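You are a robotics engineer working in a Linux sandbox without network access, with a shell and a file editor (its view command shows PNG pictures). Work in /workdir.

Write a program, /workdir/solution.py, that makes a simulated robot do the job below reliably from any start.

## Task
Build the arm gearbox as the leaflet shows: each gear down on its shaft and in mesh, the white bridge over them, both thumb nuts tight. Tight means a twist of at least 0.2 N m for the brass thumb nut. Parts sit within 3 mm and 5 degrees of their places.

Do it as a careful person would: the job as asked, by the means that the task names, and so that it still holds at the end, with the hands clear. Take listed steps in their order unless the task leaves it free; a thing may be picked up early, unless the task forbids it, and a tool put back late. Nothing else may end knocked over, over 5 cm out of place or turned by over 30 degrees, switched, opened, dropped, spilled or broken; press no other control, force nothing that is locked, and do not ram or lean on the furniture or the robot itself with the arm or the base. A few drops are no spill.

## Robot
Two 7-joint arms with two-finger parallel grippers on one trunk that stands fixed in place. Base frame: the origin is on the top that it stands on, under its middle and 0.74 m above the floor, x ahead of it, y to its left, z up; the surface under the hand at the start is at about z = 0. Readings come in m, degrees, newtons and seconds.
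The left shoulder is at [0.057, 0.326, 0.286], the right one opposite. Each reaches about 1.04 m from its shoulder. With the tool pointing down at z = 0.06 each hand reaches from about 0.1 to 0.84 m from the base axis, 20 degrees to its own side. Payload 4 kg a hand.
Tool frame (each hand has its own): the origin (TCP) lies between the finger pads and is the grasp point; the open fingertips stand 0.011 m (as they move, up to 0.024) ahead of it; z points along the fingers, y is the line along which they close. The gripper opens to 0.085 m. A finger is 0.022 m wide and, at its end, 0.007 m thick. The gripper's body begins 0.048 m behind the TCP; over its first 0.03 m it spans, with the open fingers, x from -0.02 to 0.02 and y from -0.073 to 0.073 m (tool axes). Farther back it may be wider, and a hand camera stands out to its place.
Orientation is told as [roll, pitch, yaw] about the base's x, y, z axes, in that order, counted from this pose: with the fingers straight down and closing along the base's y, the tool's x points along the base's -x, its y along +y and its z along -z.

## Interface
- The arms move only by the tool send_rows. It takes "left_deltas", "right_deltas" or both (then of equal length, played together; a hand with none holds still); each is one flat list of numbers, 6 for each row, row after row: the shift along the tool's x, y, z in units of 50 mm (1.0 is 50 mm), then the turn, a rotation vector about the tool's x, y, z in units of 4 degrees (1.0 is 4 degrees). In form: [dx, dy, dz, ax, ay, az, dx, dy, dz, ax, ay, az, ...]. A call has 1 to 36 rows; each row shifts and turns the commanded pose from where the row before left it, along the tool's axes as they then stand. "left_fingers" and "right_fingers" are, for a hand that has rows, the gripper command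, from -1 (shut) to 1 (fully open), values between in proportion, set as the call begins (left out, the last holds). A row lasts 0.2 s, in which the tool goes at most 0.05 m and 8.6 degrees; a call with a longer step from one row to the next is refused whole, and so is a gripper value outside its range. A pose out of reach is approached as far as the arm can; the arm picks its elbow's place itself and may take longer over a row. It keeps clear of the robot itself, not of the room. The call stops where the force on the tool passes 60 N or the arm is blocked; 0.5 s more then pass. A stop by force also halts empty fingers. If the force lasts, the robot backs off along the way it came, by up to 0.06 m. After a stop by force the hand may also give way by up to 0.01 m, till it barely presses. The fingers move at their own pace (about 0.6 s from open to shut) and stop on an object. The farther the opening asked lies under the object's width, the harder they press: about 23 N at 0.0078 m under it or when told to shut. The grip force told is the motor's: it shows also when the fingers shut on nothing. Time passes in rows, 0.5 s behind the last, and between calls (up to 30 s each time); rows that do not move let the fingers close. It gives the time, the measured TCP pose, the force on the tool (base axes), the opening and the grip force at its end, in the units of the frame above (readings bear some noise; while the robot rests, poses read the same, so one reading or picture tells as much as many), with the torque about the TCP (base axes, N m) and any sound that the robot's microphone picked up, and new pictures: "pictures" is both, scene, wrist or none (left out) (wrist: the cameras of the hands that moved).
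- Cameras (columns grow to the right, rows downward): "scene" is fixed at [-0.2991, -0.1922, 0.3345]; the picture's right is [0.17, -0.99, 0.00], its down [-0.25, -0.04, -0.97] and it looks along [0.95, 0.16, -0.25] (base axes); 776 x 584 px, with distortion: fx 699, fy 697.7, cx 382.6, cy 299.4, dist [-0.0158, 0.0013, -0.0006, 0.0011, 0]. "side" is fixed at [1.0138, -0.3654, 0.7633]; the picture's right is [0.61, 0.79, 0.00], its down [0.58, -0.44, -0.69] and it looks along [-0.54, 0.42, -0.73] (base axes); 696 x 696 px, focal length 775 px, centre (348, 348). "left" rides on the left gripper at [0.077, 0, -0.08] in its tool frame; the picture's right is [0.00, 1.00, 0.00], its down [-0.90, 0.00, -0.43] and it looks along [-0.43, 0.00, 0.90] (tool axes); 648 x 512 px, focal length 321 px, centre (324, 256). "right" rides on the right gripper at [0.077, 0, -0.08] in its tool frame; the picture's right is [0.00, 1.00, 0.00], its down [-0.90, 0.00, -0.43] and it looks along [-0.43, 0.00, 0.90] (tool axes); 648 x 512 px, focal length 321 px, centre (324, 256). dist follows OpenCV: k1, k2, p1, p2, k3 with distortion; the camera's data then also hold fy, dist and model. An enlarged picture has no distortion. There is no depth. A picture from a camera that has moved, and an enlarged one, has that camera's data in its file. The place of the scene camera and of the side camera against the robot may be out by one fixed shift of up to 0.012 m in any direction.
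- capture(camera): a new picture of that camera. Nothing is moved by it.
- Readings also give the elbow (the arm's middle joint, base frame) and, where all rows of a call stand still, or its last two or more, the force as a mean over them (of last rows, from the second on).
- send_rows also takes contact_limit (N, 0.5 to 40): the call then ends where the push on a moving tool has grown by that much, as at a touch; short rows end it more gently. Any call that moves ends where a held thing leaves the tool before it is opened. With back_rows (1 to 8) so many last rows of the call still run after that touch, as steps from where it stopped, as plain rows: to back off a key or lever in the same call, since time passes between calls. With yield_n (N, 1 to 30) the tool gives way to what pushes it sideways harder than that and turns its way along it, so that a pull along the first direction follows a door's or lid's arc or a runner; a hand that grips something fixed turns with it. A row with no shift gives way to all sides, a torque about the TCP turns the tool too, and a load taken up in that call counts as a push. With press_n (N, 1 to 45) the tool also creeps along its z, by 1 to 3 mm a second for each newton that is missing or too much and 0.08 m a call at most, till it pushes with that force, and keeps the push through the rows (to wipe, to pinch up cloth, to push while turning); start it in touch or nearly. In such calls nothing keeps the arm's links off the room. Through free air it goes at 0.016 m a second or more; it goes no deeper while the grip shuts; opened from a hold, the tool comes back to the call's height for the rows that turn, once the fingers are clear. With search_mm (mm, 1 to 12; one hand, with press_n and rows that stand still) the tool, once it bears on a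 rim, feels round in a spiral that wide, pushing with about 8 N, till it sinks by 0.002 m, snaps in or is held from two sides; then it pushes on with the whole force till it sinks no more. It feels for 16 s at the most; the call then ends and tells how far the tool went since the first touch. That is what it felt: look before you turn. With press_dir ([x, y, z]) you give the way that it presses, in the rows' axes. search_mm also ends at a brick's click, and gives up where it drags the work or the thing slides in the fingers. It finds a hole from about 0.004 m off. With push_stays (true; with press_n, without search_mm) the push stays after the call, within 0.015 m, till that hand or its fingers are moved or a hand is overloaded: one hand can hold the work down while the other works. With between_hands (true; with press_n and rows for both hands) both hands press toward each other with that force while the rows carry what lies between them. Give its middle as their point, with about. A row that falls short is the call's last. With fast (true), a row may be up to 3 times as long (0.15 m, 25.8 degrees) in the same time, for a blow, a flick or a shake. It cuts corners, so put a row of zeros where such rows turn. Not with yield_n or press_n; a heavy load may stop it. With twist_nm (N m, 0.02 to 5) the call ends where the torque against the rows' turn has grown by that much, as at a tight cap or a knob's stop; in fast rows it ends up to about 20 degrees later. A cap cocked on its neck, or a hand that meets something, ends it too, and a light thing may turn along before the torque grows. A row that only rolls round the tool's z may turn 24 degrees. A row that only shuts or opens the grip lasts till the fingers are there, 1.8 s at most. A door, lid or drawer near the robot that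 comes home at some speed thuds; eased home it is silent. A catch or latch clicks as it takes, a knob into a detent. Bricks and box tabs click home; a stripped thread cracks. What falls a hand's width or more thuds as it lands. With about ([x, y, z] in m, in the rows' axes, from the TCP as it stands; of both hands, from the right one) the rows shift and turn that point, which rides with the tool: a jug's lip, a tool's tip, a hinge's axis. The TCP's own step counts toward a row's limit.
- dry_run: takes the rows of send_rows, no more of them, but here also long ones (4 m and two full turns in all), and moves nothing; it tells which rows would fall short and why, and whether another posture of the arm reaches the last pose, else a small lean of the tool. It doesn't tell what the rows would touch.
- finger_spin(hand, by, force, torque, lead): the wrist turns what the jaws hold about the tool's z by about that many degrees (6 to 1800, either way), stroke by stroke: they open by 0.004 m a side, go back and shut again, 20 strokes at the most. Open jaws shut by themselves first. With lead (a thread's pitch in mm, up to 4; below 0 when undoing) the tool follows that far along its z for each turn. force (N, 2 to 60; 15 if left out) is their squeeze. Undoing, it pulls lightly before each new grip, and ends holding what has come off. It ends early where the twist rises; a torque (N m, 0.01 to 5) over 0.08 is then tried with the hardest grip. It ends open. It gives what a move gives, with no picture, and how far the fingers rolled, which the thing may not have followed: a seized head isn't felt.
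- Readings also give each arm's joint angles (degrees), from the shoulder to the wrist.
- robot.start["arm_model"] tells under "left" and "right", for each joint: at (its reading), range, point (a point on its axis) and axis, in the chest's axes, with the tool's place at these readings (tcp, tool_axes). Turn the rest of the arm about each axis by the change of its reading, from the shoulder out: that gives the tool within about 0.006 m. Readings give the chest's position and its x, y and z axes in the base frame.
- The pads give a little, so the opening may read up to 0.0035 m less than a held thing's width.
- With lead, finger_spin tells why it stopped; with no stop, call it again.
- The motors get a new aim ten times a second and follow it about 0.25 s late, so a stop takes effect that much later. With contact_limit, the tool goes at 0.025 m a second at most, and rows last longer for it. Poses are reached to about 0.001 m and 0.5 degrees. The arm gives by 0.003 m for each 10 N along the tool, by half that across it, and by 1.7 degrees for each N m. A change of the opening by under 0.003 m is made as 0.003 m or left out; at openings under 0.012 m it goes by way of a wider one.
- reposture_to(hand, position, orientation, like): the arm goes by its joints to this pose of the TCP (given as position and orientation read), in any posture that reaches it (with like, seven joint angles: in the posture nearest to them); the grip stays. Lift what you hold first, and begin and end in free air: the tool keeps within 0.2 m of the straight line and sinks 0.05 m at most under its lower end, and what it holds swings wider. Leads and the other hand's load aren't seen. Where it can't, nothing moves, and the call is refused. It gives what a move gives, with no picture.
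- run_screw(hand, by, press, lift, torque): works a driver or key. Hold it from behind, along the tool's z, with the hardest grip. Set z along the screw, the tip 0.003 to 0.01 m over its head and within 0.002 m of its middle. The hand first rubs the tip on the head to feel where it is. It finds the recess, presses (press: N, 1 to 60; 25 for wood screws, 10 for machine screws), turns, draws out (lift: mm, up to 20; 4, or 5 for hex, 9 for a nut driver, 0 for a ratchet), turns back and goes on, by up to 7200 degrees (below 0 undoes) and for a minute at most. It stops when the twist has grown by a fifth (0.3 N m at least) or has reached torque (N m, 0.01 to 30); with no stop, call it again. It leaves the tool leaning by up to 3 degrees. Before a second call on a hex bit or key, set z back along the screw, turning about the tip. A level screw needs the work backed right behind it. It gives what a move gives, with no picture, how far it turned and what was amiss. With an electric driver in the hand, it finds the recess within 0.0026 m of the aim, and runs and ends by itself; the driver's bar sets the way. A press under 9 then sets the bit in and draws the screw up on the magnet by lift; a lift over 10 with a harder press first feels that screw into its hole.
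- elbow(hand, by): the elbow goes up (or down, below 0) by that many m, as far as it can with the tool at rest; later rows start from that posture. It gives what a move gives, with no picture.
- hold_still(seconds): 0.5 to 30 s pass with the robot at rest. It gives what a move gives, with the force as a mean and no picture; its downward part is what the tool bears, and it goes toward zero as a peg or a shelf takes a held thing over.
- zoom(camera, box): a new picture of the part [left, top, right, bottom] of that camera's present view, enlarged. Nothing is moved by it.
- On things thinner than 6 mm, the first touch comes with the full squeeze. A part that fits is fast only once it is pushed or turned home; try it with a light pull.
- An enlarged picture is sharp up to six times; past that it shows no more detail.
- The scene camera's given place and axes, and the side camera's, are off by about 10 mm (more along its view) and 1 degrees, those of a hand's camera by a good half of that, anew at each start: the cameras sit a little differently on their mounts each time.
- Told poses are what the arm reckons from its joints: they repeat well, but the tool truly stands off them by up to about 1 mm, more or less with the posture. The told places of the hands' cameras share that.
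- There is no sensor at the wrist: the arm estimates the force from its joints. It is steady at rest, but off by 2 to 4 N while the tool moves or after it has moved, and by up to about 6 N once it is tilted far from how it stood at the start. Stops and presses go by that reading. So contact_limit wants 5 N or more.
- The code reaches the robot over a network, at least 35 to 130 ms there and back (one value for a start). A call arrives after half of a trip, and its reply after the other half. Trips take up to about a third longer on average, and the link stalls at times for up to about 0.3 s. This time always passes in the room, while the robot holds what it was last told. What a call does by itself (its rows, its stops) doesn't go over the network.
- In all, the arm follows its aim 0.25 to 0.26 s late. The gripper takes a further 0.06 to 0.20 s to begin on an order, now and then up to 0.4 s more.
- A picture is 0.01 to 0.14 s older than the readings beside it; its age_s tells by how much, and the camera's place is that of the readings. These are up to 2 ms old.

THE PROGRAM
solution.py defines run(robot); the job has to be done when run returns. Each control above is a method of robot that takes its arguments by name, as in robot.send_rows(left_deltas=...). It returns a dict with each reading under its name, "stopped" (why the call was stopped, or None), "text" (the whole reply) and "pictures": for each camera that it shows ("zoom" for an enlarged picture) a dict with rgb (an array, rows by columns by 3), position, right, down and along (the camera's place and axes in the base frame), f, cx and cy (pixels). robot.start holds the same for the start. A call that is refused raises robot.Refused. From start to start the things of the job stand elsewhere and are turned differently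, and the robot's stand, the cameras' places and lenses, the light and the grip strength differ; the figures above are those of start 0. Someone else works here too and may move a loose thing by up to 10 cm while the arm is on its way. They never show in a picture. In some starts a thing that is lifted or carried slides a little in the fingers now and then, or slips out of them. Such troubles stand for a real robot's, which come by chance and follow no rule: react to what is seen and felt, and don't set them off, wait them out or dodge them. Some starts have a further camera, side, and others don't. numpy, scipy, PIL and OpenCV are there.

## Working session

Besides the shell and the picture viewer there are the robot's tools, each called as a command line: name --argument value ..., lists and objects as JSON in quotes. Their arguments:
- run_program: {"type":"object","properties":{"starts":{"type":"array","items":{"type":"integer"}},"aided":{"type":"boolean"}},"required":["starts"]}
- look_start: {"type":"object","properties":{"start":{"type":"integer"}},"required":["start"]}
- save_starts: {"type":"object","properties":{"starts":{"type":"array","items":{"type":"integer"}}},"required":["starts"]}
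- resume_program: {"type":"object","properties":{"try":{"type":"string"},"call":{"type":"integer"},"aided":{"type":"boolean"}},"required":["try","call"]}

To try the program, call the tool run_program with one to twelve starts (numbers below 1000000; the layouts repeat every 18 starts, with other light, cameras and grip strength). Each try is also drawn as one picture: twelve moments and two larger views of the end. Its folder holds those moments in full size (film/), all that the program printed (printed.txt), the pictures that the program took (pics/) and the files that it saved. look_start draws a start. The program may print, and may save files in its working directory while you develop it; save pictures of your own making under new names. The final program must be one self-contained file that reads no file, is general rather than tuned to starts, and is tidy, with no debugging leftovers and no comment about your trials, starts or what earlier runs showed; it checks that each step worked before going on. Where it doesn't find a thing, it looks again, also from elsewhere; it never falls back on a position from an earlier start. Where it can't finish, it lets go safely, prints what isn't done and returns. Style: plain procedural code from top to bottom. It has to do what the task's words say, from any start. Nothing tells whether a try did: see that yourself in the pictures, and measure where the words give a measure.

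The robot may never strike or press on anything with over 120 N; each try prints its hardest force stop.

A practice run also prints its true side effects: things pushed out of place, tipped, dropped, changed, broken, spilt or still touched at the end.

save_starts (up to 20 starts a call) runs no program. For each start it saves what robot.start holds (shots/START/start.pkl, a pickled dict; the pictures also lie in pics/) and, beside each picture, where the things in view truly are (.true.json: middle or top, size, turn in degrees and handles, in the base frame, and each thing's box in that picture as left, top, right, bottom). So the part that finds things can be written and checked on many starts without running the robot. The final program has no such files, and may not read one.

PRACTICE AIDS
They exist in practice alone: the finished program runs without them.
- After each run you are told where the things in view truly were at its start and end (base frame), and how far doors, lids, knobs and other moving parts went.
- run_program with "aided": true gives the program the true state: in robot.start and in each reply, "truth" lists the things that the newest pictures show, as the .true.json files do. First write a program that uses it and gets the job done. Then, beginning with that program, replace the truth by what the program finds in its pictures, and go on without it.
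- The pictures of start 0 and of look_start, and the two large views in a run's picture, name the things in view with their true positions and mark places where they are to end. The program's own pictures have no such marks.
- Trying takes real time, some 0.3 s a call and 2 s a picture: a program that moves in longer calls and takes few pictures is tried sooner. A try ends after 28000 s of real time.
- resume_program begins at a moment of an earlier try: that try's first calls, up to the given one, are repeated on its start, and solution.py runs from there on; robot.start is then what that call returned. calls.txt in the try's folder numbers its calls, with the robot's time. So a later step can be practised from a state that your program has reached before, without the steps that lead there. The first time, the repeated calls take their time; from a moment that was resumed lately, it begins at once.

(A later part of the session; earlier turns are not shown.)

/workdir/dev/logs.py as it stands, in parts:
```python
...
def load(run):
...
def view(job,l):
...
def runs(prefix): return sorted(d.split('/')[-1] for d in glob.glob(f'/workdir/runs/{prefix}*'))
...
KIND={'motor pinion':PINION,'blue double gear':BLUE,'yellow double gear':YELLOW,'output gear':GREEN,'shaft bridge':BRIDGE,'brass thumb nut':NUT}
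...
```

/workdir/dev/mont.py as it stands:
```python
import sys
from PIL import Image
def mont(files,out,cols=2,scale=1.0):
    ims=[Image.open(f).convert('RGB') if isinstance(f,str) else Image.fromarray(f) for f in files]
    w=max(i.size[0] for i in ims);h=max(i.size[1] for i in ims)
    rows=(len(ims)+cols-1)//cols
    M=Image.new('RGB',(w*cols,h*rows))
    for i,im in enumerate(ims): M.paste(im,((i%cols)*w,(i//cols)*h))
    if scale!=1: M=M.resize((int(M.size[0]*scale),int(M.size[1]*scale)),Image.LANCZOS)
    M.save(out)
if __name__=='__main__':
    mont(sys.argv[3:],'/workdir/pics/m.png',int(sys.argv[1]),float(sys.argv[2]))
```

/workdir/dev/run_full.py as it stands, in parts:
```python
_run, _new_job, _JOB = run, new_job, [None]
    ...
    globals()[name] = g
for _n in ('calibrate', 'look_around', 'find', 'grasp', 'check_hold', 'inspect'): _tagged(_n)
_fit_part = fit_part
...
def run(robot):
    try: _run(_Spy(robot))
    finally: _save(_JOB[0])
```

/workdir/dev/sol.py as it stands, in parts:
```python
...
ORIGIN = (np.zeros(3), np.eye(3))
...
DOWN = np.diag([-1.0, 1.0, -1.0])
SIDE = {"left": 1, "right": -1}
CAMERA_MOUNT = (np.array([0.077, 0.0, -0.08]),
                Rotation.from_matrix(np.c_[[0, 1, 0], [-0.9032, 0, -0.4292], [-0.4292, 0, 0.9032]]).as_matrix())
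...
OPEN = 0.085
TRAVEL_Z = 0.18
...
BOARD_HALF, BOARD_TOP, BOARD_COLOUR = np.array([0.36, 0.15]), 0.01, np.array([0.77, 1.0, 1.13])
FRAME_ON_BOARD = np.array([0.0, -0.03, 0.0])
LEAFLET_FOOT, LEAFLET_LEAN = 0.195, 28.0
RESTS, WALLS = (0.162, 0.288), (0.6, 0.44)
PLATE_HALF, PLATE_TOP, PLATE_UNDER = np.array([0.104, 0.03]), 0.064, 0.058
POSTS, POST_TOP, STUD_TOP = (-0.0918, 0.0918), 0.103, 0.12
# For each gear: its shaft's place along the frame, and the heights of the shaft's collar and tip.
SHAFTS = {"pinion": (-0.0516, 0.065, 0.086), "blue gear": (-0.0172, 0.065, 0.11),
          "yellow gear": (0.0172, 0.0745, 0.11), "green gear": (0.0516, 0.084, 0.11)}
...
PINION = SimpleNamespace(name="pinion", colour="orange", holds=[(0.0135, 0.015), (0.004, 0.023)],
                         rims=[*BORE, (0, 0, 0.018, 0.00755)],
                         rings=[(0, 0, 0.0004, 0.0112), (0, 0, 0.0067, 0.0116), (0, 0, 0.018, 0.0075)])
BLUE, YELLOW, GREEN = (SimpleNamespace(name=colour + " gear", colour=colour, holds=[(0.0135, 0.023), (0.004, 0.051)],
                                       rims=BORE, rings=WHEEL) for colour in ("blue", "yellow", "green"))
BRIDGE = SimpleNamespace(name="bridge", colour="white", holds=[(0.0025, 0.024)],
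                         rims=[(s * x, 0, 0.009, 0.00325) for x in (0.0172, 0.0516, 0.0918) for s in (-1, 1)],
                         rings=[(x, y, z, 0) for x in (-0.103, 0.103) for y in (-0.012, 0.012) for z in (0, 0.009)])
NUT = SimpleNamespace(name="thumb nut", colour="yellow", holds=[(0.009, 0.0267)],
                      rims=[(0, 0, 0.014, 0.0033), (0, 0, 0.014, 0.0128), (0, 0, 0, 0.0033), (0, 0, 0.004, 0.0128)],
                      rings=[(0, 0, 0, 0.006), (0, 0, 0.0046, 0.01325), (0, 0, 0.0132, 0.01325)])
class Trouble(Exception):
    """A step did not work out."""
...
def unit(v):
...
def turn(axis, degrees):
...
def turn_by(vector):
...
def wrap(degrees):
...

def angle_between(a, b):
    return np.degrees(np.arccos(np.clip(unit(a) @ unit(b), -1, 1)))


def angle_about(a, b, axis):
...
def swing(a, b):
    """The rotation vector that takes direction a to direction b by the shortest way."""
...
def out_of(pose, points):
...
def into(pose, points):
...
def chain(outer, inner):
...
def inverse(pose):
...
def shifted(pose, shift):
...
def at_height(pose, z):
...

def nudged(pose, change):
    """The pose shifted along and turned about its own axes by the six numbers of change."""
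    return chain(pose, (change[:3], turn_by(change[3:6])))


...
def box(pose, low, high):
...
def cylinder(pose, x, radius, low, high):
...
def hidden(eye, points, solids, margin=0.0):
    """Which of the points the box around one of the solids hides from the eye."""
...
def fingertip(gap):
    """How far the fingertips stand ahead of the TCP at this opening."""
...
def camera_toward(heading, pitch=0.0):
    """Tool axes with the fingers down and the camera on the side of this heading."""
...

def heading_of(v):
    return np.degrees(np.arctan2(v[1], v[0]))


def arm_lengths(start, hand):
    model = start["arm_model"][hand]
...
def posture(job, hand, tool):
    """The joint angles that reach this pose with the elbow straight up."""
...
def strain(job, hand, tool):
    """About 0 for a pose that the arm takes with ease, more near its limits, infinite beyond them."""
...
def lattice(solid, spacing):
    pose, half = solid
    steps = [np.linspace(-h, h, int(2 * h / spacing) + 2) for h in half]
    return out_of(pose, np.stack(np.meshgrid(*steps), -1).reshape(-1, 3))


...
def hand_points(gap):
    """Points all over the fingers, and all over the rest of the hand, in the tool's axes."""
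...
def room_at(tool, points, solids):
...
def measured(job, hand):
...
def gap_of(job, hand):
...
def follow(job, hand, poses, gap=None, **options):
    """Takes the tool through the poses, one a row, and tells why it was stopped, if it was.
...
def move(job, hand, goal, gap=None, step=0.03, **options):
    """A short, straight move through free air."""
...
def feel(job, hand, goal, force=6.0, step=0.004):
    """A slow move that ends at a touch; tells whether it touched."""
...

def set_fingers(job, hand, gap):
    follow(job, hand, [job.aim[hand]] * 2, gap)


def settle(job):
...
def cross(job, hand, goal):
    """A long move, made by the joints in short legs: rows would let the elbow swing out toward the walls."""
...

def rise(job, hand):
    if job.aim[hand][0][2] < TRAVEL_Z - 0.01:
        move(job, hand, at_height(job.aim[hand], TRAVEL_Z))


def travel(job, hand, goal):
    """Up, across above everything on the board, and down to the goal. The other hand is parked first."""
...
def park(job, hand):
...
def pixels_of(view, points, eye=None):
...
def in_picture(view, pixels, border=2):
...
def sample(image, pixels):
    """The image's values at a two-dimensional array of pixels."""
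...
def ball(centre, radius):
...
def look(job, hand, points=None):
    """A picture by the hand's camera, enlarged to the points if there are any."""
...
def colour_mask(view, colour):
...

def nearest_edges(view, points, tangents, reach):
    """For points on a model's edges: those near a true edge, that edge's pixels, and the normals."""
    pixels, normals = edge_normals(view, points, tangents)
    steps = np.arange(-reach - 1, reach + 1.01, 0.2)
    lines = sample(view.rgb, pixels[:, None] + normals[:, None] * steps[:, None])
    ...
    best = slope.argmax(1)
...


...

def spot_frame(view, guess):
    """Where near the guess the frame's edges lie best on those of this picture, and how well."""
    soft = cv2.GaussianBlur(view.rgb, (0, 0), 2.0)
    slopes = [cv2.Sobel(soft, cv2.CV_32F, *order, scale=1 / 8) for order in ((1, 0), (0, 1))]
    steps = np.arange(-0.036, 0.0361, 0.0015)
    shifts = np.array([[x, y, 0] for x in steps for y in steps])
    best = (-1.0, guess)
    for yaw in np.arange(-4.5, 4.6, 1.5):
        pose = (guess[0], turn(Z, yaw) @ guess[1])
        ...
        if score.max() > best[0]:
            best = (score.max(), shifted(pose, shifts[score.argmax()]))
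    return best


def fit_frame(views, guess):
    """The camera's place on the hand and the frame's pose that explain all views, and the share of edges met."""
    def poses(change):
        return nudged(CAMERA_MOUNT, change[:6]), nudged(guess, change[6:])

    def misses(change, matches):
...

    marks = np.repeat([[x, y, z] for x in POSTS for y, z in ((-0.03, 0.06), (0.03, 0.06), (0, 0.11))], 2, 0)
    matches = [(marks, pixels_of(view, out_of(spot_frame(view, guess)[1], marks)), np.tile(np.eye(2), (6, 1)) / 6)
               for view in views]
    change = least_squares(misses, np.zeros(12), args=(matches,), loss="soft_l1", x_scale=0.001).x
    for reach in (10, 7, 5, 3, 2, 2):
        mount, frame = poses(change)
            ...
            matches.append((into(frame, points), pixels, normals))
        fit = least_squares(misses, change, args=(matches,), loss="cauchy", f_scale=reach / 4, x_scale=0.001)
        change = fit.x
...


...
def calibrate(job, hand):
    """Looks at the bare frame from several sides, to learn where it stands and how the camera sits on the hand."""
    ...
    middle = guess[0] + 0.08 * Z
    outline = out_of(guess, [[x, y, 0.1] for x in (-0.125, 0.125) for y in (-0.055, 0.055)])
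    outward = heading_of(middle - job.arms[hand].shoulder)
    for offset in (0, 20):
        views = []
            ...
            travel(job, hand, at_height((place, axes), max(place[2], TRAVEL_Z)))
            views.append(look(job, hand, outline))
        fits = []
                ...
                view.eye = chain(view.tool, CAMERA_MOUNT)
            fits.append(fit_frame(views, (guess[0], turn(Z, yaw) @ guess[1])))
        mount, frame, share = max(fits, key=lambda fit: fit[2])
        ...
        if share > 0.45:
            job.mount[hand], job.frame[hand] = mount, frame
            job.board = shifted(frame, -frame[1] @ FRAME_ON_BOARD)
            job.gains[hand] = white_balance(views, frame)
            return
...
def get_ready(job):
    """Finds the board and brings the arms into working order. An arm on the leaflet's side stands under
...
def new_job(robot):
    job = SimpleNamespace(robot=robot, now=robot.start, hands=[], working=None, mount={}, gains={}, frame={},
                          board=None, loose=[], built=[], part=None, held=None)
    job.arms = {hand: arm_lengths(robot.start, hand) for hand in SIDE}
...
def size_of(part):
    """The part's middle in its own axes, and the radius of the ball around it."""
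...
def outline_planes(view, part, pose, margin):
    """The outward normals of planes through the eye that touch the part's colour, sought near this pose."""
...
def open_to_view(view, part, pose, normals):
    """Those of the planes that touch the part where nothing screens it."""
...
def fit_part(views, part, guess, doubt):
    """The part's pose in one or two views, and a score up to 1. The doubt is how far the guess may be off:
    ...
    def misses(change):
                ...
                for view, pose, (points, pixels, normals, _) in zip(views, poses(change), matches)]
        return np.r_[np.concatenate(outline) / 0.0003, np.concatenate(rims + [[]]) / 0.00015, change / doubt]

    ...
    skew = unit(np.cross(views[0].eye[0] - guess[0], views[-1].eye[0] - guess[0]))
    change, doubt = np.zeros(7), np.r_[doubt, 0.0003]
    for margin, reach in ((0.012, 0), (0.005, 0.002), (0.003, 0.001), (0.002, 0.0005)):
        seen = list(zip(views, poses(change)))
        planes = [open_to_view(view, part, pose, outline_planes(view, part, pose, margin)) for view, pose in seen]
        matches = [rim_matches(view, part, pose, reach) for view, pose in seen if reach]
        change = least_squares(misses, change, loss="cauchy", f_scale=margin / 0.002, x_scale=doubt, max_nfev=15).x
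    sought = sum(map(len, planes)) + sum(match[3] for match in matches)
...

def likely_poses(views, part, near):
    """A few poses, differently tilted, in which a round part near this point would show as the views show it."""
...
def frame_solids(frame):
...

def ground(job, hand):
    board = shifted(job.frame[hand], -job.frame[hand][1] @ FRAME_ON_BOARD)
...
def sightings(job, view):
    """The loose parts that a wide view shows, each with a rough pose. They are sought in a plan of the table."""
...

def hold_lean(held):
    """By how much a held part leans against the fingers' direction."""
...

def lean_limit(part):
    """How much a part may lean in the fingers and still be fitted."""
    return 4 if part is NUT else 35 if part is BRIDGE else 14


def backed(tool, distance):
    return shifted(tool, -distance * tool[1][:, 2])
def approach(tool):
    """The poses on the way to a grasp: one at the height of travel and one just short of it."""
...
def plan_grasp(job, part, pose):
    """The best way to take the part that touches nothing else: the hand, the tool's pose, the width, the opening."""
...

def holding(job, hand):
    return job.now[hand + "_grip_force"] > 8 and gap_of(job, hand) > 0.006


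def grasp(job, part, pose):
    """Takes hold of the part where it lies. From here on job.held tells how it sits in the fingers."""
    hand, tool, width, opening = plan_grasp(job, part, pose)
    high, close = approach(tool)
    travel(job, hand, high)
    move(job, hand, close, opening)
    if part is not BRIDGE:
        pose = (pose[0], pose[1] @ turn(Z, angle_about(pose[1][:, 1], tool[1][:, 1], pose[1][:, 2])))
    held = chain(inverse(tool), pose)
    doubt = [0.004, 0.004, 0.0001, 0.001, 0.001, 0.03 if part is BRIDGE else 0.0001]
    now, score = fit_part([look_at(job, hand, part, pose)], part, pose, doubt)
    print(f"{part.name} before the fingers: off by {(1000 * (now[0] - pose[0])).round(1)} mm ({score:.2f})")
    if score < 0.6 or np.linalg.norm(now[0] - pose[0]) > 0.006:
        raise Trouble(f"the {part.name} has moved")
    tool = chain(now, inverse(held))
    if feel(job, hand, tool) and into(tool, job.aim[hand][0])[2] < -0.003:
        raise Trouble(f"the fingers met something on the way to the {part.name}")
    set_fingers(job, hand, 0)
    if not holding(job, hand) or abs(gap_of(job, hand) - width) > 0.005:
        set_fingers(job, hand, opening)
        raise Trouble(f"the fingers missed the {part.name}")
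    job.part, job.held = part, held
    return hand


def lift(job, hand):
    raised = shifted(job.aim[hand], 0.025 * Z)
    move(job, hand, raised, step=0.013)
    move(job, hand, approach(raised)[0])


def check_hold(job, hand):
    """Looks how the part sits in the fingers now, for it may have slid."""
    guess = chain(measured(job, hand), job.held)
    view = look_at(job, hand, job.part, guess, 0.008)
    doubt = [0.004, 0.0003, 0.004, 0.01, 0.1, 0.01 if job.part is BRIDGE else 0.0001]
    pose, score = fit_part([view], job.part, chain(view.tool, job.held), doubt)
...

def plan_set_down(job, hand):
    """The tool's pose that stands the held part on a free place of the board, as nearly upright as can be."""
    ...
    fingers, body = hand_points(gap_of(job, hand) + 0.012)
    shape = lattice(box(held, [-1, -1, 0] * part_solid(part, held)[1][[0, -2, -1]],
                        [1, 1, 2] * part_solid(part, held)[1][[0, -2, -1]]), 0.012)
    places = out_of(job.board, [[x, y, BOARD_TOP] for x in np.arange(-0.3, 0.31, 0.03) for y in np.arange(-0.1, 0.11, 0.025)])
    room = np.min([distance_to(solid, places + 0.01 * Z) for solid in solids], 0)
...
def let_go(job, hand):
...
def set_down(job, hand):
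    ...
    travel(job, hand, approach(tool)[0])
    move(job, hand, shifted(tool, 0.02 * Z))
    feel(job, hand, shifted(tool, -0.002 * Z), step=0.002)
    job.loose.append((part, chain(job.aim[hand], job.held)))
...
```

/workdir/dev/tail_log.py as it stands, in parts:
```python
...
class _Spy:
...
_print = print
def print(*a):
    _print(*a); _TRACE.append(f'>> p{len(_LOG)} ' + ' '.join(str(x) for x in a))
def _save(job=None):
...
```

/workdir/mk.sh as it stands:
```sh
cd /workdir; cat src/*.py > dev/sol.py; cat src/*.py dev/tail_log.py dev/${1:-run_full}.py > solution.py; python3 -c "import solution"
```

View /workdir/pics/f.png

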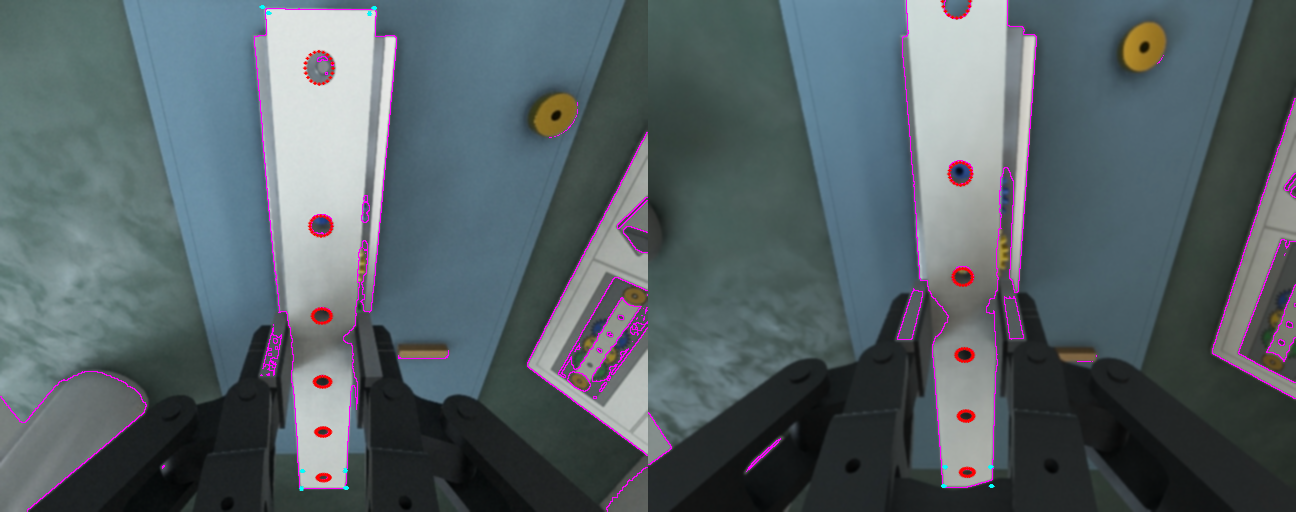

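```bash
cd /workdir/dev && cat > t_sight.py <<'E'
import sys
from logs import *
ims=[]
for run in sum([runs(p) for p in sys.argv[1:]],[]):
    try: job,log=load(run)
    except Exception: continue
    allbuilt=list(getattr(job,'built',[]))
    for i,l in enumerate(log):
        if l['pic']['f']>330 or not l['truth'] or l['cam'] not in job.frame or l['tag'] in('check_hold','inspect','grasp'): continue
        T=[(KIND[t['name']],np.array(t['centre'])) for t in l['truth'] if t['name'] in KIND]
        job.built=[(p,q) for p,q in allbuilt if any(p.name==k.name and np.linalg.norm(c-q[0])<.02 for k,c in T) or not any(p.name==k.name for k,c in T)]
        job.built=[({k.name:k for k in KIND.values()}[p.name],q) for p,q in job.built]
        v=view(job,l);S=sightings(job,v)
        for p,q in S:
            if not any(p is k and np.linalg.norm(c-q[0])<(.05 if p is BRIDGE else .03) for k,c in T):
                print('false',run,i,p.name,into(job.board,q[0]).round(3))
                im=v.rgb.clip(0,255).astype(np.uint8).copy();cv2.circle(im,pixels_of(v,q[0]+.007*Z).astype(int).tolist(),25,(255,0,0),2);ims.append(im)
        for k,c in T:
            P=ball(c,.02)
            if c[2]<.05 and in_picture(v,pixels_of(v,P)).all() and not hidden(v.eye[0],P,v.screens+frame_solids(job.frame[l['cam']]),.005).any() and not any(p is k and np.linalg.norm(c-q[0])<.05 for p,q in S):
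                a=angle_between(v.eye[0]-c,Z)
                if a<50:
                    print('miss',run,i,k.name,round(a))
                    im=v.rgb.clip(0,255).astype(np.uint8).copy();cv2.circle(im,pixels_of(v,c).astype(int).tolist(),25,(0,255,255),2);ims.append(im)
if ims: mont(ims[:12],'/workdir/pics/m.png',4,.6)
E
python3 t_sight.py 011 013
```

```text
false 011_start14 30 thumb nut [0.189 0.149 0.013]
miss 011_start16 21 thumb nut 24
false 011_start16 27 thumb nut [-0.052  0.058  0.013]
miss 011_start30 11 blue gear 35
false 011_start30 18 bridge [-0.164  0.196  0.02 ]
false 011_start41 16 thumb nut [0.142 0.008 0.013]
false 011_start60 10 thumb nut [-0.002  0.085  0.013]
false 011_start9 10 thumb nut [0.042 0.067 0.013]
false 013_start0 23 thumb nut [-0.039  0.096  0.013]
false 013_start1 30 bridge [-0.222 -0.262  0.02 ]
false 013_start12 20 bridge [ 0.381 -0.289  0.02 ]
false 013_start12 40 thumb nut [0.082 0.07  0.013]
false 013_start2 11 thumb nut [-0.041  0.048  0.013]
```

View /workdir/pics/m.png

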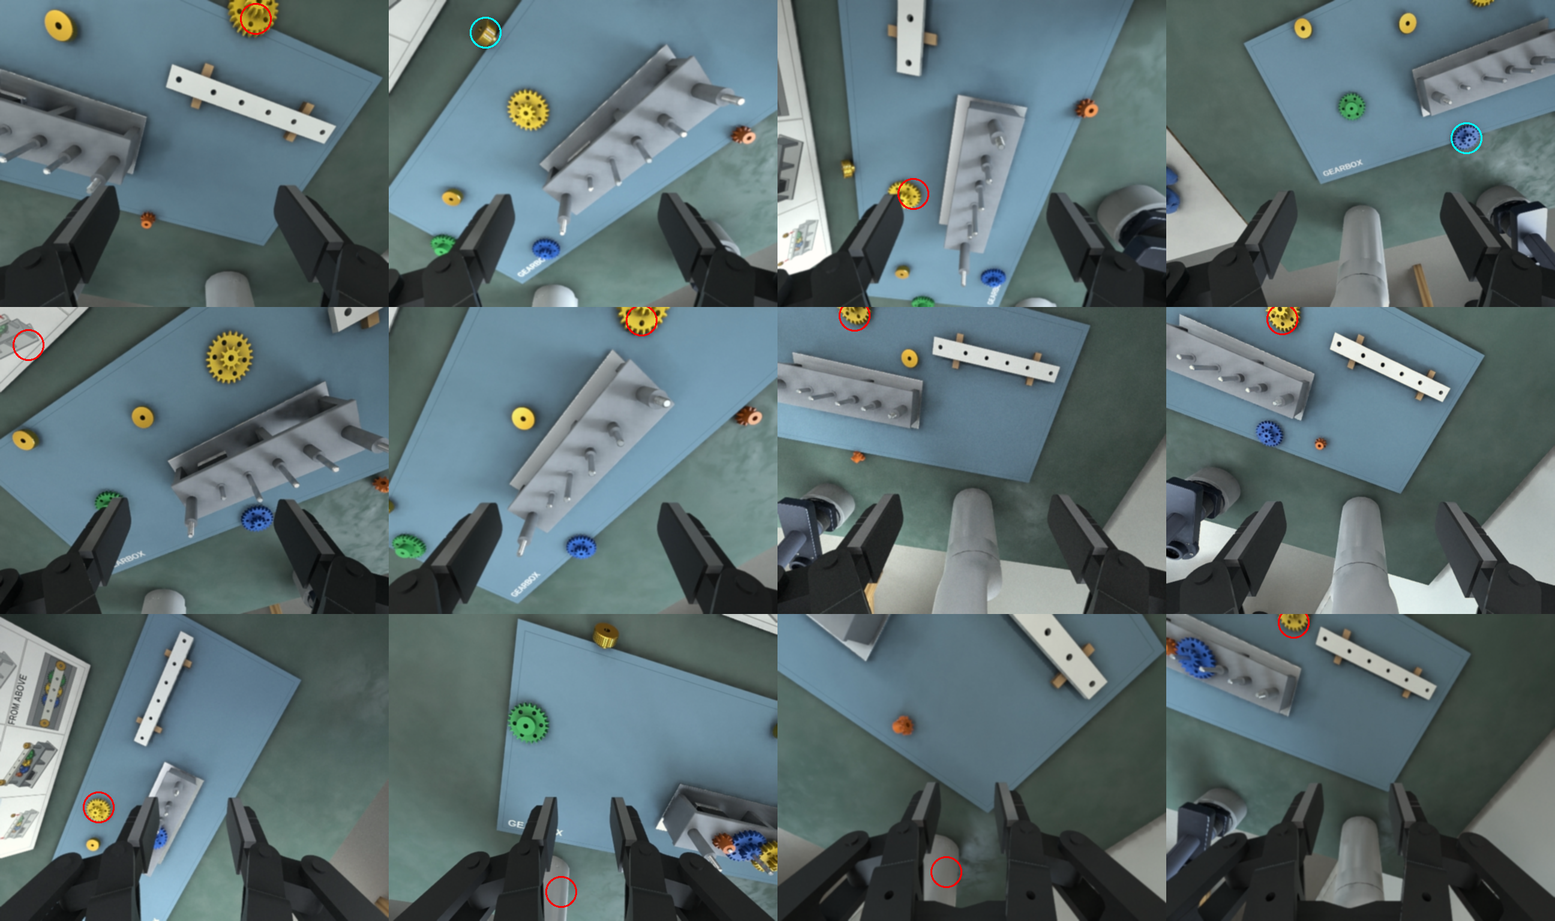

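```bash
cd /workdir && cp -r src dev/src_v1 && python3 - <<'E'
import re
def sub(path, pairs):
    s=open(path).read()
    for a,b in pairs:
        assert s.count(a)==1,(path,a,s.count(a))
        s=s.replace(a,b)
    open(path,'w').write(s)

sub('src/a_base.py',[
('''def set_fingers(job, hand, gap):''','''def press(job, hand, poses, force, **options):
    """Follows the poses while pushing straight down, however the tool leans."""
    follow(job, hand, poses, press_n=force, press_dir=(-Z @ job.aim[hand][1]).tolist(), **options)


def set_fingers(job, hand, gap):'''),
('''    rise(job, hand)
    cross(job''','''    rise(job, hand)
    if job.part is None and gap_of(job, hand) < OPEN - 0.01:
        set_fingers(job, hand, OPEN)
    cross(job'''),
('holds=[(0.009, 0.0267)]','holds=[(0.0097, 0.0265)]'),
])
sub('src/b_see.py',[
('''def spot_frame(view, guess):
    """Where near the guess the frame's edges lie best on those of this picture, and how well."""''','''def spot_frame(view, guess, reach):
    """Where within reach of the guess the frame's edges lie best on those of this picture."""'''),
('''    steps = np.arange(-0.036, 0.0361, 0.0015)
''','''    steps = np.arange(-reach, reach + 0.001, 0.0015)
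'''),
('''    for yaw in np.arange(-4.5, 4.6, 1.5):''','''    for yaw in np.linspace(-125 * reach, 125 * reach, int(reach / 0.012) * 2 + 3):'''),
('''            best = (score.max(), shifted(pose, shifts[score.argmax()]))
    return best
''','''            best = (score.max(), shifted(pose, shifts[score.argmax()]))
    return best[1]
'''),
('''def fit_frame(views, guess):
    """The camera's place on the hand and the frame's pose that explain all views, and the share of edges met."""
    def poses(change):
        return nudged(CAMERA_MOUNT, change[:6]), nudged(guess, change[6:])
''','''def fit_frame(views, guess, reach, known_mount=None):
    """The camera's place on the hand and the frame's pose that explain all views, and the share of edges met."""
    def poses(change):
        return known_mount or nudged(CAMERA_MOUNT, change[:6]), nudged(guess, change[6:])
'''),
('''spot_frame(view, guess)[1], marks''','''spot_frame(view, guess, reach), marks'''),
('''    for reach in (10, 7, 5, 3, 2, 2):''','''    for span in (10, 7, 5, 3, 2, 2) if len(views) > 1 else (4, 3, 2, 2):'''),
('''nearest_edges(view, points, tangents, reach)
            matches''','''nearest_edges(view, points, tangents, span)
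            matches'''),
('f_scale=reach / 4','f_scale=span / 4'),
('''fits.append(fit_frame(views, (guess[0], turn(Z, yaw) @ guess[1])))''','''fits.append(fit_frame(views, (guess[0], turn(Z, yaw) @ guess[1]), 0.036))'''),
('''            job.mount[hand], job.frame[hand] = mount, frame
            job.board = shifted(frame, -frame[1] @ FRAME_ON_BOARD)
''','''            job.mount[hand], job.frame = mount, frame
            job.board = on_table(shifted(frame, -frame[1] @ FRAME_ON_BOARD))
'''),
('''    outline = out_of(guess, [[x, y, 0.1] for x in (-0.125, 0.125) for y in (-0.055, 0.055)])
''',''),
('look(job, hand, outline)','look(job, hand, out_of(guess, AROUND_FRAME))'),
('''mount={}, gains={}, frame={},
                          board=None,''','''mount={}, gains={},
                          board=None, frame=None,'''),
])
sub('src/a_base.py',[
('''def nudged(pose, change):''','''def on_table(pose):
    return pose[0] * [1, 1, 0], turn(Z, heading_of(pose[1][:, 0]))


def nudged(pose, change):'''),
('''def heading_of(v):
    return np.degrees(np.arctan2(v[1], v[0]))


''',''),
('''def angle_between(a, b):''','''def heading_of(v):
    return np.degrees(np.arctan2(v[1], v[0]))


def angle_between(a, b):'''),
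('''POSTS, POST_TOP''','''AROUND_FRAME = [[x, y, z] for x in (-0.125, 0.125) for y in (-0.055, 0.055) for z in (0.07, 0.1)]
POSTS, POST_TOP'''),
])
sub('src/c_fit.py',[
('''        planes = [open_to_view(view, part, pose, outline_planes(view, part, pose, margin)) for view, pose in seen]
''','''        planes = [open_to_view(view, part, pose, outline_planes(view, part, pose, margin))
                  for view, pose in seen if outlined]
'''),
('''    change, doubt = np.zeros(7), np.r_[doubt, 0.0003]
''','''    change, doubt = np.zeros(7), np.r_[doubt, 0.0003]
    # In a close view the white bridge does not stand out from the frame and the pads: its holes have to do.
    outlined = part is not BRIDGE or len(views) > 1
'''),
('np.concatenate(outline) / 0.0003','np.concatenate(outline + [[]]) / 0.0003'),
('''def likely_poses(''','''def best_fit(views, part, guesses, doubt):
    return max((fit_part(views, part, guess, doubt) for guess in guesses), key=lambda fit: fit[1], default=(None, 0))


def likely_poses('''),
])
E
cat > src/d_find.py <<'E'
# ---------------------------------------------------------------- finding the parts

def leaflet_solid(job):
    return box(chain(job.board, (LEAFLET_FOOT * Y, turn(X, -LEAFLET_LEAN))), [-0.31, 0, 0], [0.31, 0.2, 0.305])


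def frame_solids(job):
    return [box(job.frame, [-0.108, -0.044, 0], [0.108, 0.044, 0.014]),
            box(job.frame, [*-PLATE_HALF, 0], [*PLATE_HALF, PLATE_TOP]),
            *[cylinder(job.frame, x, 0.008, 0, STUD_TOP) for x in POSTS],
            *[cylinder(job.frame, x, 0.005, 0, tip) for x, _, tip in SHAFTS.values()]]


def robot_solids(job):
    """The robot's foot, its trunk and the bases of its arms."""
    return [box(ORIGIN, [-0.3, -0.05, 0], [0.085, 0.05, 0.09]), box(ORIGIN, [-0.3, -0.04, 0], [0.03, 0.04, 0.6]),
            *[cylinder((arm.shoulder, np.eye(3)), 0, 0.07, -0.3, 0.4) for arm in job.arms.values()]]


def part_solid(part, pose, margin=0.0):
    rings = np.array(part.rings)
    if part is BRIDGE:
        return box(pose, rings[0, :3] - margin, rings[-1, :3] + margin)
    return cylinder(pose, 0, rings[:, 3].max() + margin, -margin, rings[-1, 2] + margin)


def seat_of(job, step):
    return chain(job.frame, (np.array([step.x, 0, step.height]), np.eye(3)))


def built_solids(job, margin=0.0, colour=None):
    return [part_solid(step.part, seat_of(job, step), margin) for step in job.built if colour in (None, step.part.colour)]


def ground(job):
    return [box(job.board, [-2, -2, -1], [2, 2, 0]), box(job.board, [*-BOARD_HALF, -1], [*BOARD_HALF, BOARD_TOP])]


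def obstacles(job, hand):
    """What stands around the hand: the frame, the parts, the leaflet, the robot, the bridge's rests, the walls."""
    other = job.aim["left" if hand == "right" else "right"]
    return [*frame_solids(job), *built_solids(job, -0.002), *[part_solid(*entry, 0.002) for entry in job.loose],
            leaflet_solid(job), *robot_solids(job), box(other, [-0.07, -0.09, -0.4], [0.115, 0.09, 0.04]),
            *[box(job.board, [x - 0.006, 0.047, 0], [x + 0.006, 0.093, 0.02]) for x in RESTS],
            box(job.board, [WALLS[0], -2, 0], [2, 2, 2]), box(job.board, [-2, WALLS[1], 0], [2, 2, 2])]


def sightings(job, view):
    """The loose parts that a wide view shows, each with a rough pose. They are sought in a plan of the table."""
    cell = 0.001
    corner = np.array([-0.5, -0.34, BOARD_TOP + 0.01])
    grid = out_of(job.board, corner + cell * np.stack(np.meshgrid(np.arange(1050), np.arange(680), [0]), -1)[:, :, 0])
    pixels = pixels_of(view, grid)
    plan, shown = SimpleNamespace(rgb=sample(view.rgb, pixels)), in_picture(view, pixels)
    found = []
    for parts in ([PINION], [BLUE], [GREEN], [YELLOW, NUT], [BRIDGE]):
        screens = [leaflet_solid(job), *view.screens, *built_solids(job, 0, parts[0].colour)]
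        screens += frame_solids(job) + robot_solids(job) if parts[0] is BRIDGE else []
        mask = colour_mask(plan, parts[0].colour) & shown
        mask[mask] = ~hidden(view.eye[0], grid[mask], screens, 0.003)
        mask = cv2.morphologyEx(mask.astype(np.uint8), cv2.MORPH_CLOSE, np.ones((3, 3), np.uint8))
        outlines = cv2.findContours(mask, cv2.RETR_EXTERNAL, cv2.CHAIN_APPROX_SIMPLE)[0]
        filled = cv2.drawContours(np.zeros_like(mask), outlines, -1, 1, -1)
        if parts[0] is BRIDGE:
            filled = cv2.morphologyEx(filled, cv2.MORPH_OPEN, np.ones((7, 7), np.uint8))
            for outline in cv2.findContours(filled, cv2.RETR_EXTERNAL, cv2.CHAIN_APPROX_SIMPLE)[0]:
                (x, y), sides, yaw = cv2.minAreaRect(outline)
                if 0.017 < cell * min(sides) < 0.045 and 0.12 < cell * max(sides) < 0.3:
                    yaw = wrap(2 * (yaw + 90 * (sides[1] > sides[0]))) / 2
                    found.append((BRIDGE, (grid[int(y), int(x)], job.board[1] @ turn(Z, yaw))))
            continue
        for part in parts:
            radius = part.rings[1][3] / cell
            while True:
                _, depth, _, (x, y) = cv2.minMaxLoc(cv2.distanceTransform(filled, cv2.DIST_L2, 5))
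                if depth < (0.68 if part is YELLOW else 0.42) * radius:
                    break
                cv2.circle(filled, (x, y), int(max(1.2 * radius, 1.4 * depth)), 0, -1)
                if depth < 1.8 * radius:
                    found.append((part, (grid[y, x] - size_of(part)[0], np.eye(3))))
    return found


def look_around(job, hand):
    """Takes a wide view, brings the list of loose parts up to date, and gives those that it shows."""
    view = look(job, hand)
    found = sightings(job, view)
    screens = view.screens + frame_solids(job)

    def outdated(part, pose):
        points = ball(pose[0], 0.015)
        return (in_picture(view, pixels_of(view, points)).all() and not hidden(view.eye[0], points, screens).any()
                or any(part is other and np.linalg.norm(pose[0] - place[0]) < 1.6 * size_of(part)[1]
                       for other, place in found))

    job.loose = [(part, pose) for part, pose in job.loose if not outdated(part, pose)] + found
    return found


def viewpoints(job, target, height, spread, aside):
    """The hand, and two poses of its tool some way apart, from which the target is seen most easily."""
    points, best = np.concatenate(hand_points(OPEN)), (np.inf, None, [])
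    for hand in job.hands:
        solids, frame = obstacles(job, hand), frame_solids(job)
        outward = heading_of(target - job.arms[hand].shoulder)
        for heading, pitch, ahead, offset in product(range(-120, 121, 30), (0, -14, 14), (0.02, 0.07, 0.12),
                                                     (0, -spread, spread)):
            axes = camera_toward(outward + heading, pitch)
            over = target - axes[:, 2] * (height - target[2]) / -axes[2, 2]
            tools = [at_height((over - axes @ [ahead, offset + y, 0], axes), height) for y in (-spread, spread)]
            cost = (sum(strain(job, hand, tool) for tool in tools) + abs(pitch) / 40 + 5 * ahead + 3 * abs(offset)
                    + abs(heading - aside) / 100 + (hand != job.working) / 2 - 3 * SIDE[hand] * target[1])
            if cost < best[0]:
                cost += sum(hidden(out_of(tool, CAMERA_MOUNT[0]), ball(target, 0.025)[[0, 1, 3, 4]], frame).sum()
                            for tool in tools)
            if cost < best[0] and all(room_at(tool, points, solids) > 0.025 for tool in tools):
                best = (cost, hand, sorted(tools, key=lambda tool: np.linalg.norm(tool[0] - job.aim[hand][0])))
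    return best[1:]


def survey(job, places, aside=0):
    for x, y in places:
        hand, tools = viewpoints(job, out_of(job.board, [x, y, 0.03]), 0.3, 0, aside)
        if tools:
            travel(job, hand, tools[0])
            look_around(job, hand)


def nearest(entries, part, point):
    poses = [pose for other, pose in entries if other is part]
    return min(poses, key=lambda pose: np.linalg.norm(pose[0] - point), default=None)


def look_at(job, hand, part, pose, margin=0.014):
    centre, half = part_solid(part, pose, margin)
    return look(job, hand, lattice((centre, half[[0, -2, -1]]), 1))


def laid_flat(pose):
    """The pose made level, and set on the table, the board or the bridge's rests, if it is nearly so."""
    if angle_between(pose[1][:, 2], Z) > 3:
        return pose
    drop = min((pose[0][2] - level for level in (0, BOARD_TOP, 2 * BOARD_TOP)), key=abs)
    return pose[0] - drop * (abs(drop) < 0.003) * Z, turn_by(swing(pose[1][:, 2], Z)) @ pose[1]


def examine(job, part, rough, aside):
    """The pose of a part that was sighted at about this point, from two close views; or None."""
    hand, tools = viewpoints(job, rough + 0.01 * Z, TRAVEL_Z, 0.07, aside)
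    views, sighted = [], []
    for tool in tools:
        travel(job, hand, tool)
        seen = nearest(look_around(job, hand), part, rough)
        if seen is None or np.linalg.norm(seen[0] - rough) > (0.12 if views else 0.06):
            if not views:
                break
            seen = sighted[0]
        sighted.append(seen)
        views.append(look_at(job, hand, part, seen))
    if not views:
        return None
    # The lines of sight cross at the part, also where it lies higher than the board.
    across = [np.eye(3) - np.outer(ray, ray) for view, seen in zip(views, sighted)
              for ray in [unit(out_of(seen, size_of(part)[0]) - view.eye[0])]]
    middle = np.linalg.solve(sum(across), sum(a @ view.eye[0] for a, view in zip(across, views)))
    guesses = [*sighted, (middle, seen[1])] if part is BRIDGE else likely_poses(views, part, middle)
    pose, score = best_fit(views, part, guesses, [0.01, 0.01, 0.01, 0.3, 0.3, 0.3])
    if score < 0.6:
        return None
    print(f"{part.name} at {pose[0].round(4)}, tilted {angle_between(pose[1][:, 2], Z):.0f} ({score:.2f})")
    job.loose = [(other, place) for other, place in job.loose if other.colour != part.colour or min(
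        np.linalg.norm(place[0] - seen[0]) for seen in (*sighted, pose)) > size_of(part)[1] + 0.003]
    return laid_flat(pose)


def find(job, part, near):
    """The pose of the part. It is sought where it was last seen, then all over the table from several sides."""
    tried = []
    for aside in (0, 0, 60, -60, 120, -120, 30, -30):
        places = [pose[0] for other, pose in job.loose if other is part]
        if all(any(np.linalg.norm(place - other) < 0.03 for other in tried) for place in places):
            survey(job, [(x, y) for x in (0.25, 0, -0.25) for y in ((0.1, -0.14) if aside else (0,))], aside)
            places = [pose[0] for other, pose in job.loose if other is part]
        if places:
            tried.append(min(places, key=lambda place: np.linalg.norm(place - near) + sum(
                np.linalg.norm(place - other) < 0.03 for other in tried)))
            pose = examine(job, part, tried[-1], aside)
            if pose:
                return pose
    raise Trouble(f"the {part.name} is not to be seen")


E
python3 - <<'E'
s=open('/workdir/src/e_grasp.py').read()
s=s.replace('ground(job, hand)','ground(job)')
a=s.index('def hold_lean');b=s.index('def backed')
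s=s[:a]+'''def lean_limit(part):
    """How much a part may lean in the fingers and still be fitted."""
    return 35 if part is BRIDGE else 15


'''+s[b:]
a=s.index('def holding');b=s.index('def plan_set_down')
s=s[:a]+'''def holding(job, hand):
    return job.now[hand + "_grip_force"] > 8 and gap_of(job, hand) > 0.0075


def pick_up(job, part, pose):
    """Takes the part from where it lies. From here on job.held tells how it sits in the fingers."""
    hand, tool, width, opening = plan_grasp(job, part, pose)
    high, close = approach(tool)
    travel(job, hand, high)
    move(job, hand, close, opening)
    if part is not BRIDGE:
        pose = (pose[0], pose[1] @ turn(Z, angle_about(pose[1][:, 1], tool[1][:, 1], pose[1][:, 2])))
    held = chain(inverse(tool), pose)
    doubt = [0.004, 0.004, 0.0001, 0.001, 0.001, 0.03 if part is BRIDGE else 0.0001]
    now, score = fit_part([look_at(job, hand, part, pose)], part, pose, doubt)
    print(f"{part.name} before the fingers: off by {(1000 * (now[0] - pose[0])).round(1)} mm ({score:.2f})")
    if score < 0.55 or np.linalg.norm(now[0] - pose[0]) > 0.006:
        raise Trouble(f"the {part.name} has moved")
    tool = chain(now, inverse(held))
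    if feel(job, hand, tool) and into(tool, job.aim[hand][0])[2] < -0.003:
        raise Trouble(f"the fingers met something on the way to the {part.name}")
    set_fingers(job, hand, 0)
    if not holding(job, hand) or abs(gap_of(job, hand) - width) > 0.005:
        set_fingers(job, hand, opening)
        raise Trouble(f"the fingers missed the {part.name}")
    job.part, job.held = part, held
    raised = shifted(job.aim[hand], 0.025 * Z)
    move(job, hand, raised, step=0.013)
    move(job, hand, approach(raised)[0])


def sits_well(job, hand):
    """Looks how the part sits in the fingers now, for it may have slid, and tells whether it can be fitted so."""
    part = job.part
    view = look_at(job, hand, part, chain(measured(job, hand), job.held), 0.01)
    if not holding(job, hand):
        raise Trouble(f"the {part.name} has slipped out")
    slides = product((0, -0.004, 0.004), [0], (0, 0.004)) if part is BRIDGE else [(0, 0, 0)]
    doubt = [0.004, 0.0002, 0.004, 0.003, 0.1, 0.01 if part is BRIDGE else 0.0001]
    pose, score = best_fit([view], part, [chain(view.tool, shifted(job.held, slide)) for slide in slides], doubt)
    held = chain(inverse(view.tool), pose)
    print(f"{job.part.name} in the fingers: slid {(1000 * (held[0] - job.held[0])).round(1)} mm,",
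          f"turned {Rotation.from_matrix(held[1] @ job.held[1].T).as_rotvec(degrees=True).round(1)} ({score:.2f})")
    if score < 0.5:
        return False
    job.held = held
    return angle_between(held[1][:, 2], -Z) < lean_limit(part) and abs(gap_of(job, hand) - part.holds[0][1]) < 0.004


'''+s[b:]
s=s.replace('''    shape = lattice(box(held, [-1, -1, 0] * part_solid(part, held)[1][[0, -2, -1]],
                        [1, 1, 2] * part_solid(part, held)[1][[0, -2, -1]]), 0.012)
''','''    shape = lattice(part_solid(part, held), 0.012)
''')
s=s.replace('''    move(job, hand, shifted(tool, 0.02 * Z))
''','''    move(job, hand, shifted(tool, 0.04 * Z))
''').replace('''shifted(tool, -0.002 * Z), step=0.002)''','''shifted(tool, -0.002 * Z), step=0.003)''')
open('/workdir/src/e_grasp.py','w').write(s)
s=open('/workdir/src/a_base.py').read()
s=s.replace("for h in half]\n    return out_of(pose, np.stack","for h in half[[0, -2, -1]]]\n    return out_of(pose, np.stack")
open('/workdir/src/a_base.py','w').write(s)
s=open('/workdir/src/d_find.py').read()
s=s.replace('''    centre, half = part_solid(part, pose, margin)
    return look(job, hand, lattice((centre, half[[0, -2, -1]]), 1))''','''    return look(job, hand, lattice(part_solid(part, pose, margin), 1))''')
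open('/workdir/src/d_find.py','w').write(s)
E
cat > src/f_build.py <<'E'
# ---------------------------------------------------------------- building

def tool_for(job, hand, step, height):
    """The tool's pose that holds the part upright at this height over its seat. The fingers stand across
    the frame, or for a nut so that the wrist has a long way to turn."""
    spins = range(0, 360, 15) if step.part is NUT else (0, 180)
    tools = [chain(chain(seat_of(job, step), (height * Z, turn(Z, spin))), inverse(job.held)) for spin in spins]
    twist = -75 * SIDE[hand] if step.part is NUT else posture(job, hand, job.aim[hand])[6]
    return min(tools, key=lambda tool: strain(job, hand, tool) + abs(posture(job, hand, tool)[6] - twist) / 60)


def held_over_seat(job, hand, step):
    """Where the held part is against its seat, in the frame's axes."""
    if not holding(job, hand):
        raise Trouble(f"the {step.part.name} has slipped out")
    return into(seat_of(job, step), out_of(measured(job, hand), job.held[0]))


def track_frame(job, hand, over):
    """Looks from beside this pose where the frame is now, for it stands loose on the board."""
    for aside, height, reach in ((0.055, TRAVEL_Z, 0.006), (-0.055, TRAVEL_Z, 0.024), (0.07, 0.28, 0.105)):
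        travel(job, hand, at_height(shifted(over, aside * job.frame[1][:, 1]), height))
        view = look(job, hand, out_of(job.frame, AROUND_FRAME) if reach < 0.03 else None)
        view.screens += built_solids(job) + ([part_solid(job.part, chain(view.tool, job.held))] if job.part else [])
        _, frame, share = fit_frame([view], on_table(job.frame), reach, job.mount[hand])
        print(f"frame moved {(1000 * into(job.frame, frame[0])).round(1)} mm, z {1000 * frame[0][2]:.1f},",
              f"{Rotation.from_matrix(on_table(job.frame)[1].T @ frame[1]).as_rotvec(degrees=True).round(1)} ({share:.2f})")
        if share > 0.4:
            job.frame = frame
            return
    raise Trouble("the frame is not to be seen")


def fetch(job, step):
    """Ends with the part sitting well in a hand. One that lay askew or has slid is stood up and taken anew."""
    for _ in range(5):
        if job.part is None:
            pick_up(job, step.part, find(job, step.part, seat_of(job, step)[0]))
        if sits_well(job, job.working):
            return
        set_down(job, job.working)
    raise Trouble(f"the {step.part.name} does not stand up")


def slip_on(job, hand, step):
    """Brings the held part over its shaft or studs and lowers it, feeling for the hole if it lands on the tip."""
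    name, tip = step.part.name, step.tip - step.height
    on = tip - (0.0012 if step.part is NUT else 0.003)
    track_frame(job, hand, tool_for(job, hand, step, tip))
    travel(job, hand, tool_for(job, hand, step, tip + 0.025))
    if not sits_well(job, hand):
        raise Trouble(f"the {name} has slid in the fingers")
    move(job, hand, tool_for(job, hand, step, tip + 0.008), step=0.008)
    feel(job, hand, tool_for(job, hand, step, -0.002), step=0.002)
    print(f"{name} lowered: {(1000 * held_over_seat(job, hand, step)).round(1)} mm")
    if held_over_seat(job, hand, step)[2] > on:
        press(job, hand, [job.aim[hand]] * 2, 7, search_mm=3)
        print(f"{name} searched: {(1000 * held_over_seat(job, hand, step)).round(1)} mm")
    well = sits_well(job, hand)
    x, y, z = held_over_seat(job, hand, step)
    if not well or np.hypot(x, y) > 0.005 or z > on:
        raise Trouble(f"the {name} did not go on")


def twirl(job, hand, angles):
    """Turns the held part about its own axis through these angles, under a light push."""
    pose = chain(job.aim[hand], job.held)
    press(job, hand, [chain((pose[0], turn(Z, angle) @ pose[1]), inverse(job.held)) for angle in angles], 6)


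def push_home(job, hand, step):
    """Turns a gear to and fro until its teeth drop between its neighbour's. The bridge is only wiggled."""
    for degrees in (0, 0.4, 0.8) if step.part is BRIDGE else (9, 16, 24):
        if held_over_seat(job, hand, step)[2] > 0.0012:
            twirl(job, hand, degrees * np.sin(np.linspace(0, 2 * np.pi, 21)))
            print(f"{step.part.name} turned: {(1000 * held_over_seat(job, hand, step)).round(1)} mm")


def inspect(job, hand, step):
    """How high the part stands over its seat, or None if it is not to be seen there."""
    part, seat = step.part, seat_of(job, step)
    view = look_at(job, hand, part, shifted(seat, 0.004 * Z))
    heights = np.arange(0, 0.018, 0.004) if part is BRIDGE else (0, 0.007)
    doubt = [0.0003, 0.0003, 0.005, 0.003, 0.03 if part is BRIDGE else 0.003, 0.003]
    pose, score = best_fit([view], part, [shifted(seat, height * Z) for height in heights], doubt)
    print(f"{step.part.name} inspected: {(1000 * into(seat, pose[0])).round(1)} mm ({score:.2f})")
    points = np.array(part.rings)[:, :3]
    off = into(seat, out_of(pose, points)) - points
    return off[:, 2].max() if score > 0.5 and np.abs(off[:, :2]).max() < 0.003 else None


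def look_over(job, hand, step):
    """Brings the empty hand over the seat, ready to take the part there squarely, and inspects it."""
    height, width = step.part.holds[0]
    job.held = (fingertip(width) + height - 0.0055) * Z, DOWN
    track_frame(job, hand, tool_for(job, hand, step, 0))
    travel(job, hand, tool_for(job, hand, step, step.tip - step.height + 0.03))
    return inspect(job, hand, step)


def take_in_place(job, hand, step, height):
    width = step.part.holds[0][1]
    move(job, hand, tool_for(job, hand, step, height + 0.02), width + 0.014, step=0.01)
    feel(job, hand, tool_for(job, hand, step, height))
    set_fingers(job, hand, 0)
    if not holding(job, hand) or abs(gap_of(job, hand) - width) > 0.004:
        raise Trouble(f"the fingers missed the {step.part.name}")


def screw_down(job, hand, step):
    job.now = job.robot.finger_spin(hand=hand, by=900, force=15, torque=0.35, lead=1.0)
    job.aim[hand] = measured(job, hand)
    return bool(job.now["stopped"])


def recover(job):
    """After a mishap: frees the fingers unless they still hold the part, lifts the hand and looks around."""
    hand = job.working
    settle(job)
    job.aim[hand] = measured(job, hand)
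    if job.part is None or not holding(job, hand):
        job.part = None
        if job.now[hand + "_grip_force"] > 3:
            set_fingers(job, hand, max(0.03, gap_of(job, hand) + 0.012))
    rise(job, hand)
    if job.part is None:
        set_fingers(job, hand, OPEN)
        look_around(job, hand)


def build(job, step):
    """Fits one part, and goes on until it is seen on its seat."""
    part, tight = step.part, step.part is not NUT
    for attempt in range(14):
        try:
            height = look_over(job, job.working, step) if attempt and job.part is None else None
            if height is not None and height < 0.0025 and tight:
                job.built.append(step)
                return
            if height is None:
                fetch(job, step)
                slip_on(job, job.working, step)
            else:
                take_in_place(job, job.working, step, height)
            if part is not NUT:
                push_home(job, job.working, step)
            elif height is None:
                twirl(job, job.working, np.arange(0, -151, -7.5))
                print(f"{step.part.name} turned: {(1000 * held_over_seat(job, job.working, step)).round(1)} mm")
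            else:
                tight = screw_down(job, job.working, step)
            let_go(job, job.working)
        except (Trouble, job.robot.Refused) as trouble:
            print("TROUBLE", trouble)
            recover(job)
    raise Trouble(f"the {part.name} could not be fitted")


def steps():
    gears = [(part, *SHAFTS[part.name]) for part in (PINION, BLUE, YELLOW, GREEN)]
    rest = [(BRIDGE, 0, POST_TOP, STUD_TOP)] + [(NUT, x, POST_TOP + 0.009, STUD_TOP) for x in POSTS]
    return [SimpleNamespace(part=part, x=x, height=height, tip=tip) for part, x, height, tip in gears + rest]


def work(job):
    get_ready(job)
    for hand in job.hands:
        calibrate(job, hand)
    survey(job, [(0.2, 0), (-0.2, 0)])
    for step in steps():
        build(job, step)
    park(job, job.working)


def run(robot):
    work(new_job(robot))
E
python3 - <<'E'
s=open('/workdir/dev/run_full.py').read()
s=s.replace("('calibrate', 'look_around', 'find', 'grasp', 'check_hold', 'inspect')","('calibrate', 'look_around', 'examine', 'pick_up', 'sits_well', 'inspect', 'track_frame')")
s=s.replace('''    try: _run(_Spy(robot))
    finally: _save(_JOB[0])''','''    try: _run(_Spy(robot))
    except Exception as e:
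        import traceback; _TRACE.append(traceback.format_exc()); _print('CRASH', repr(e), [f.name for f in traceback.extract_tb(e.__traceback__)][2:])
    finally: _save(_JOB[0])''')
open('/workdir/dev/run_full.py','w').write(s)
s=open('/workdir/dev/tail_log.py').read()
s=s.replace("    _print(*a); _TRACE","    if 'TROUBLE' in str(a[0]): _print(*a)\n    _TRACE")
open('/workdir/dev/tail_log.py','w').write(s)
E
sh mk.sh && python3 -m pyflakes dev/sol.py 2>&1 | head
```

```text
python3.13: No module named pyflakes
```

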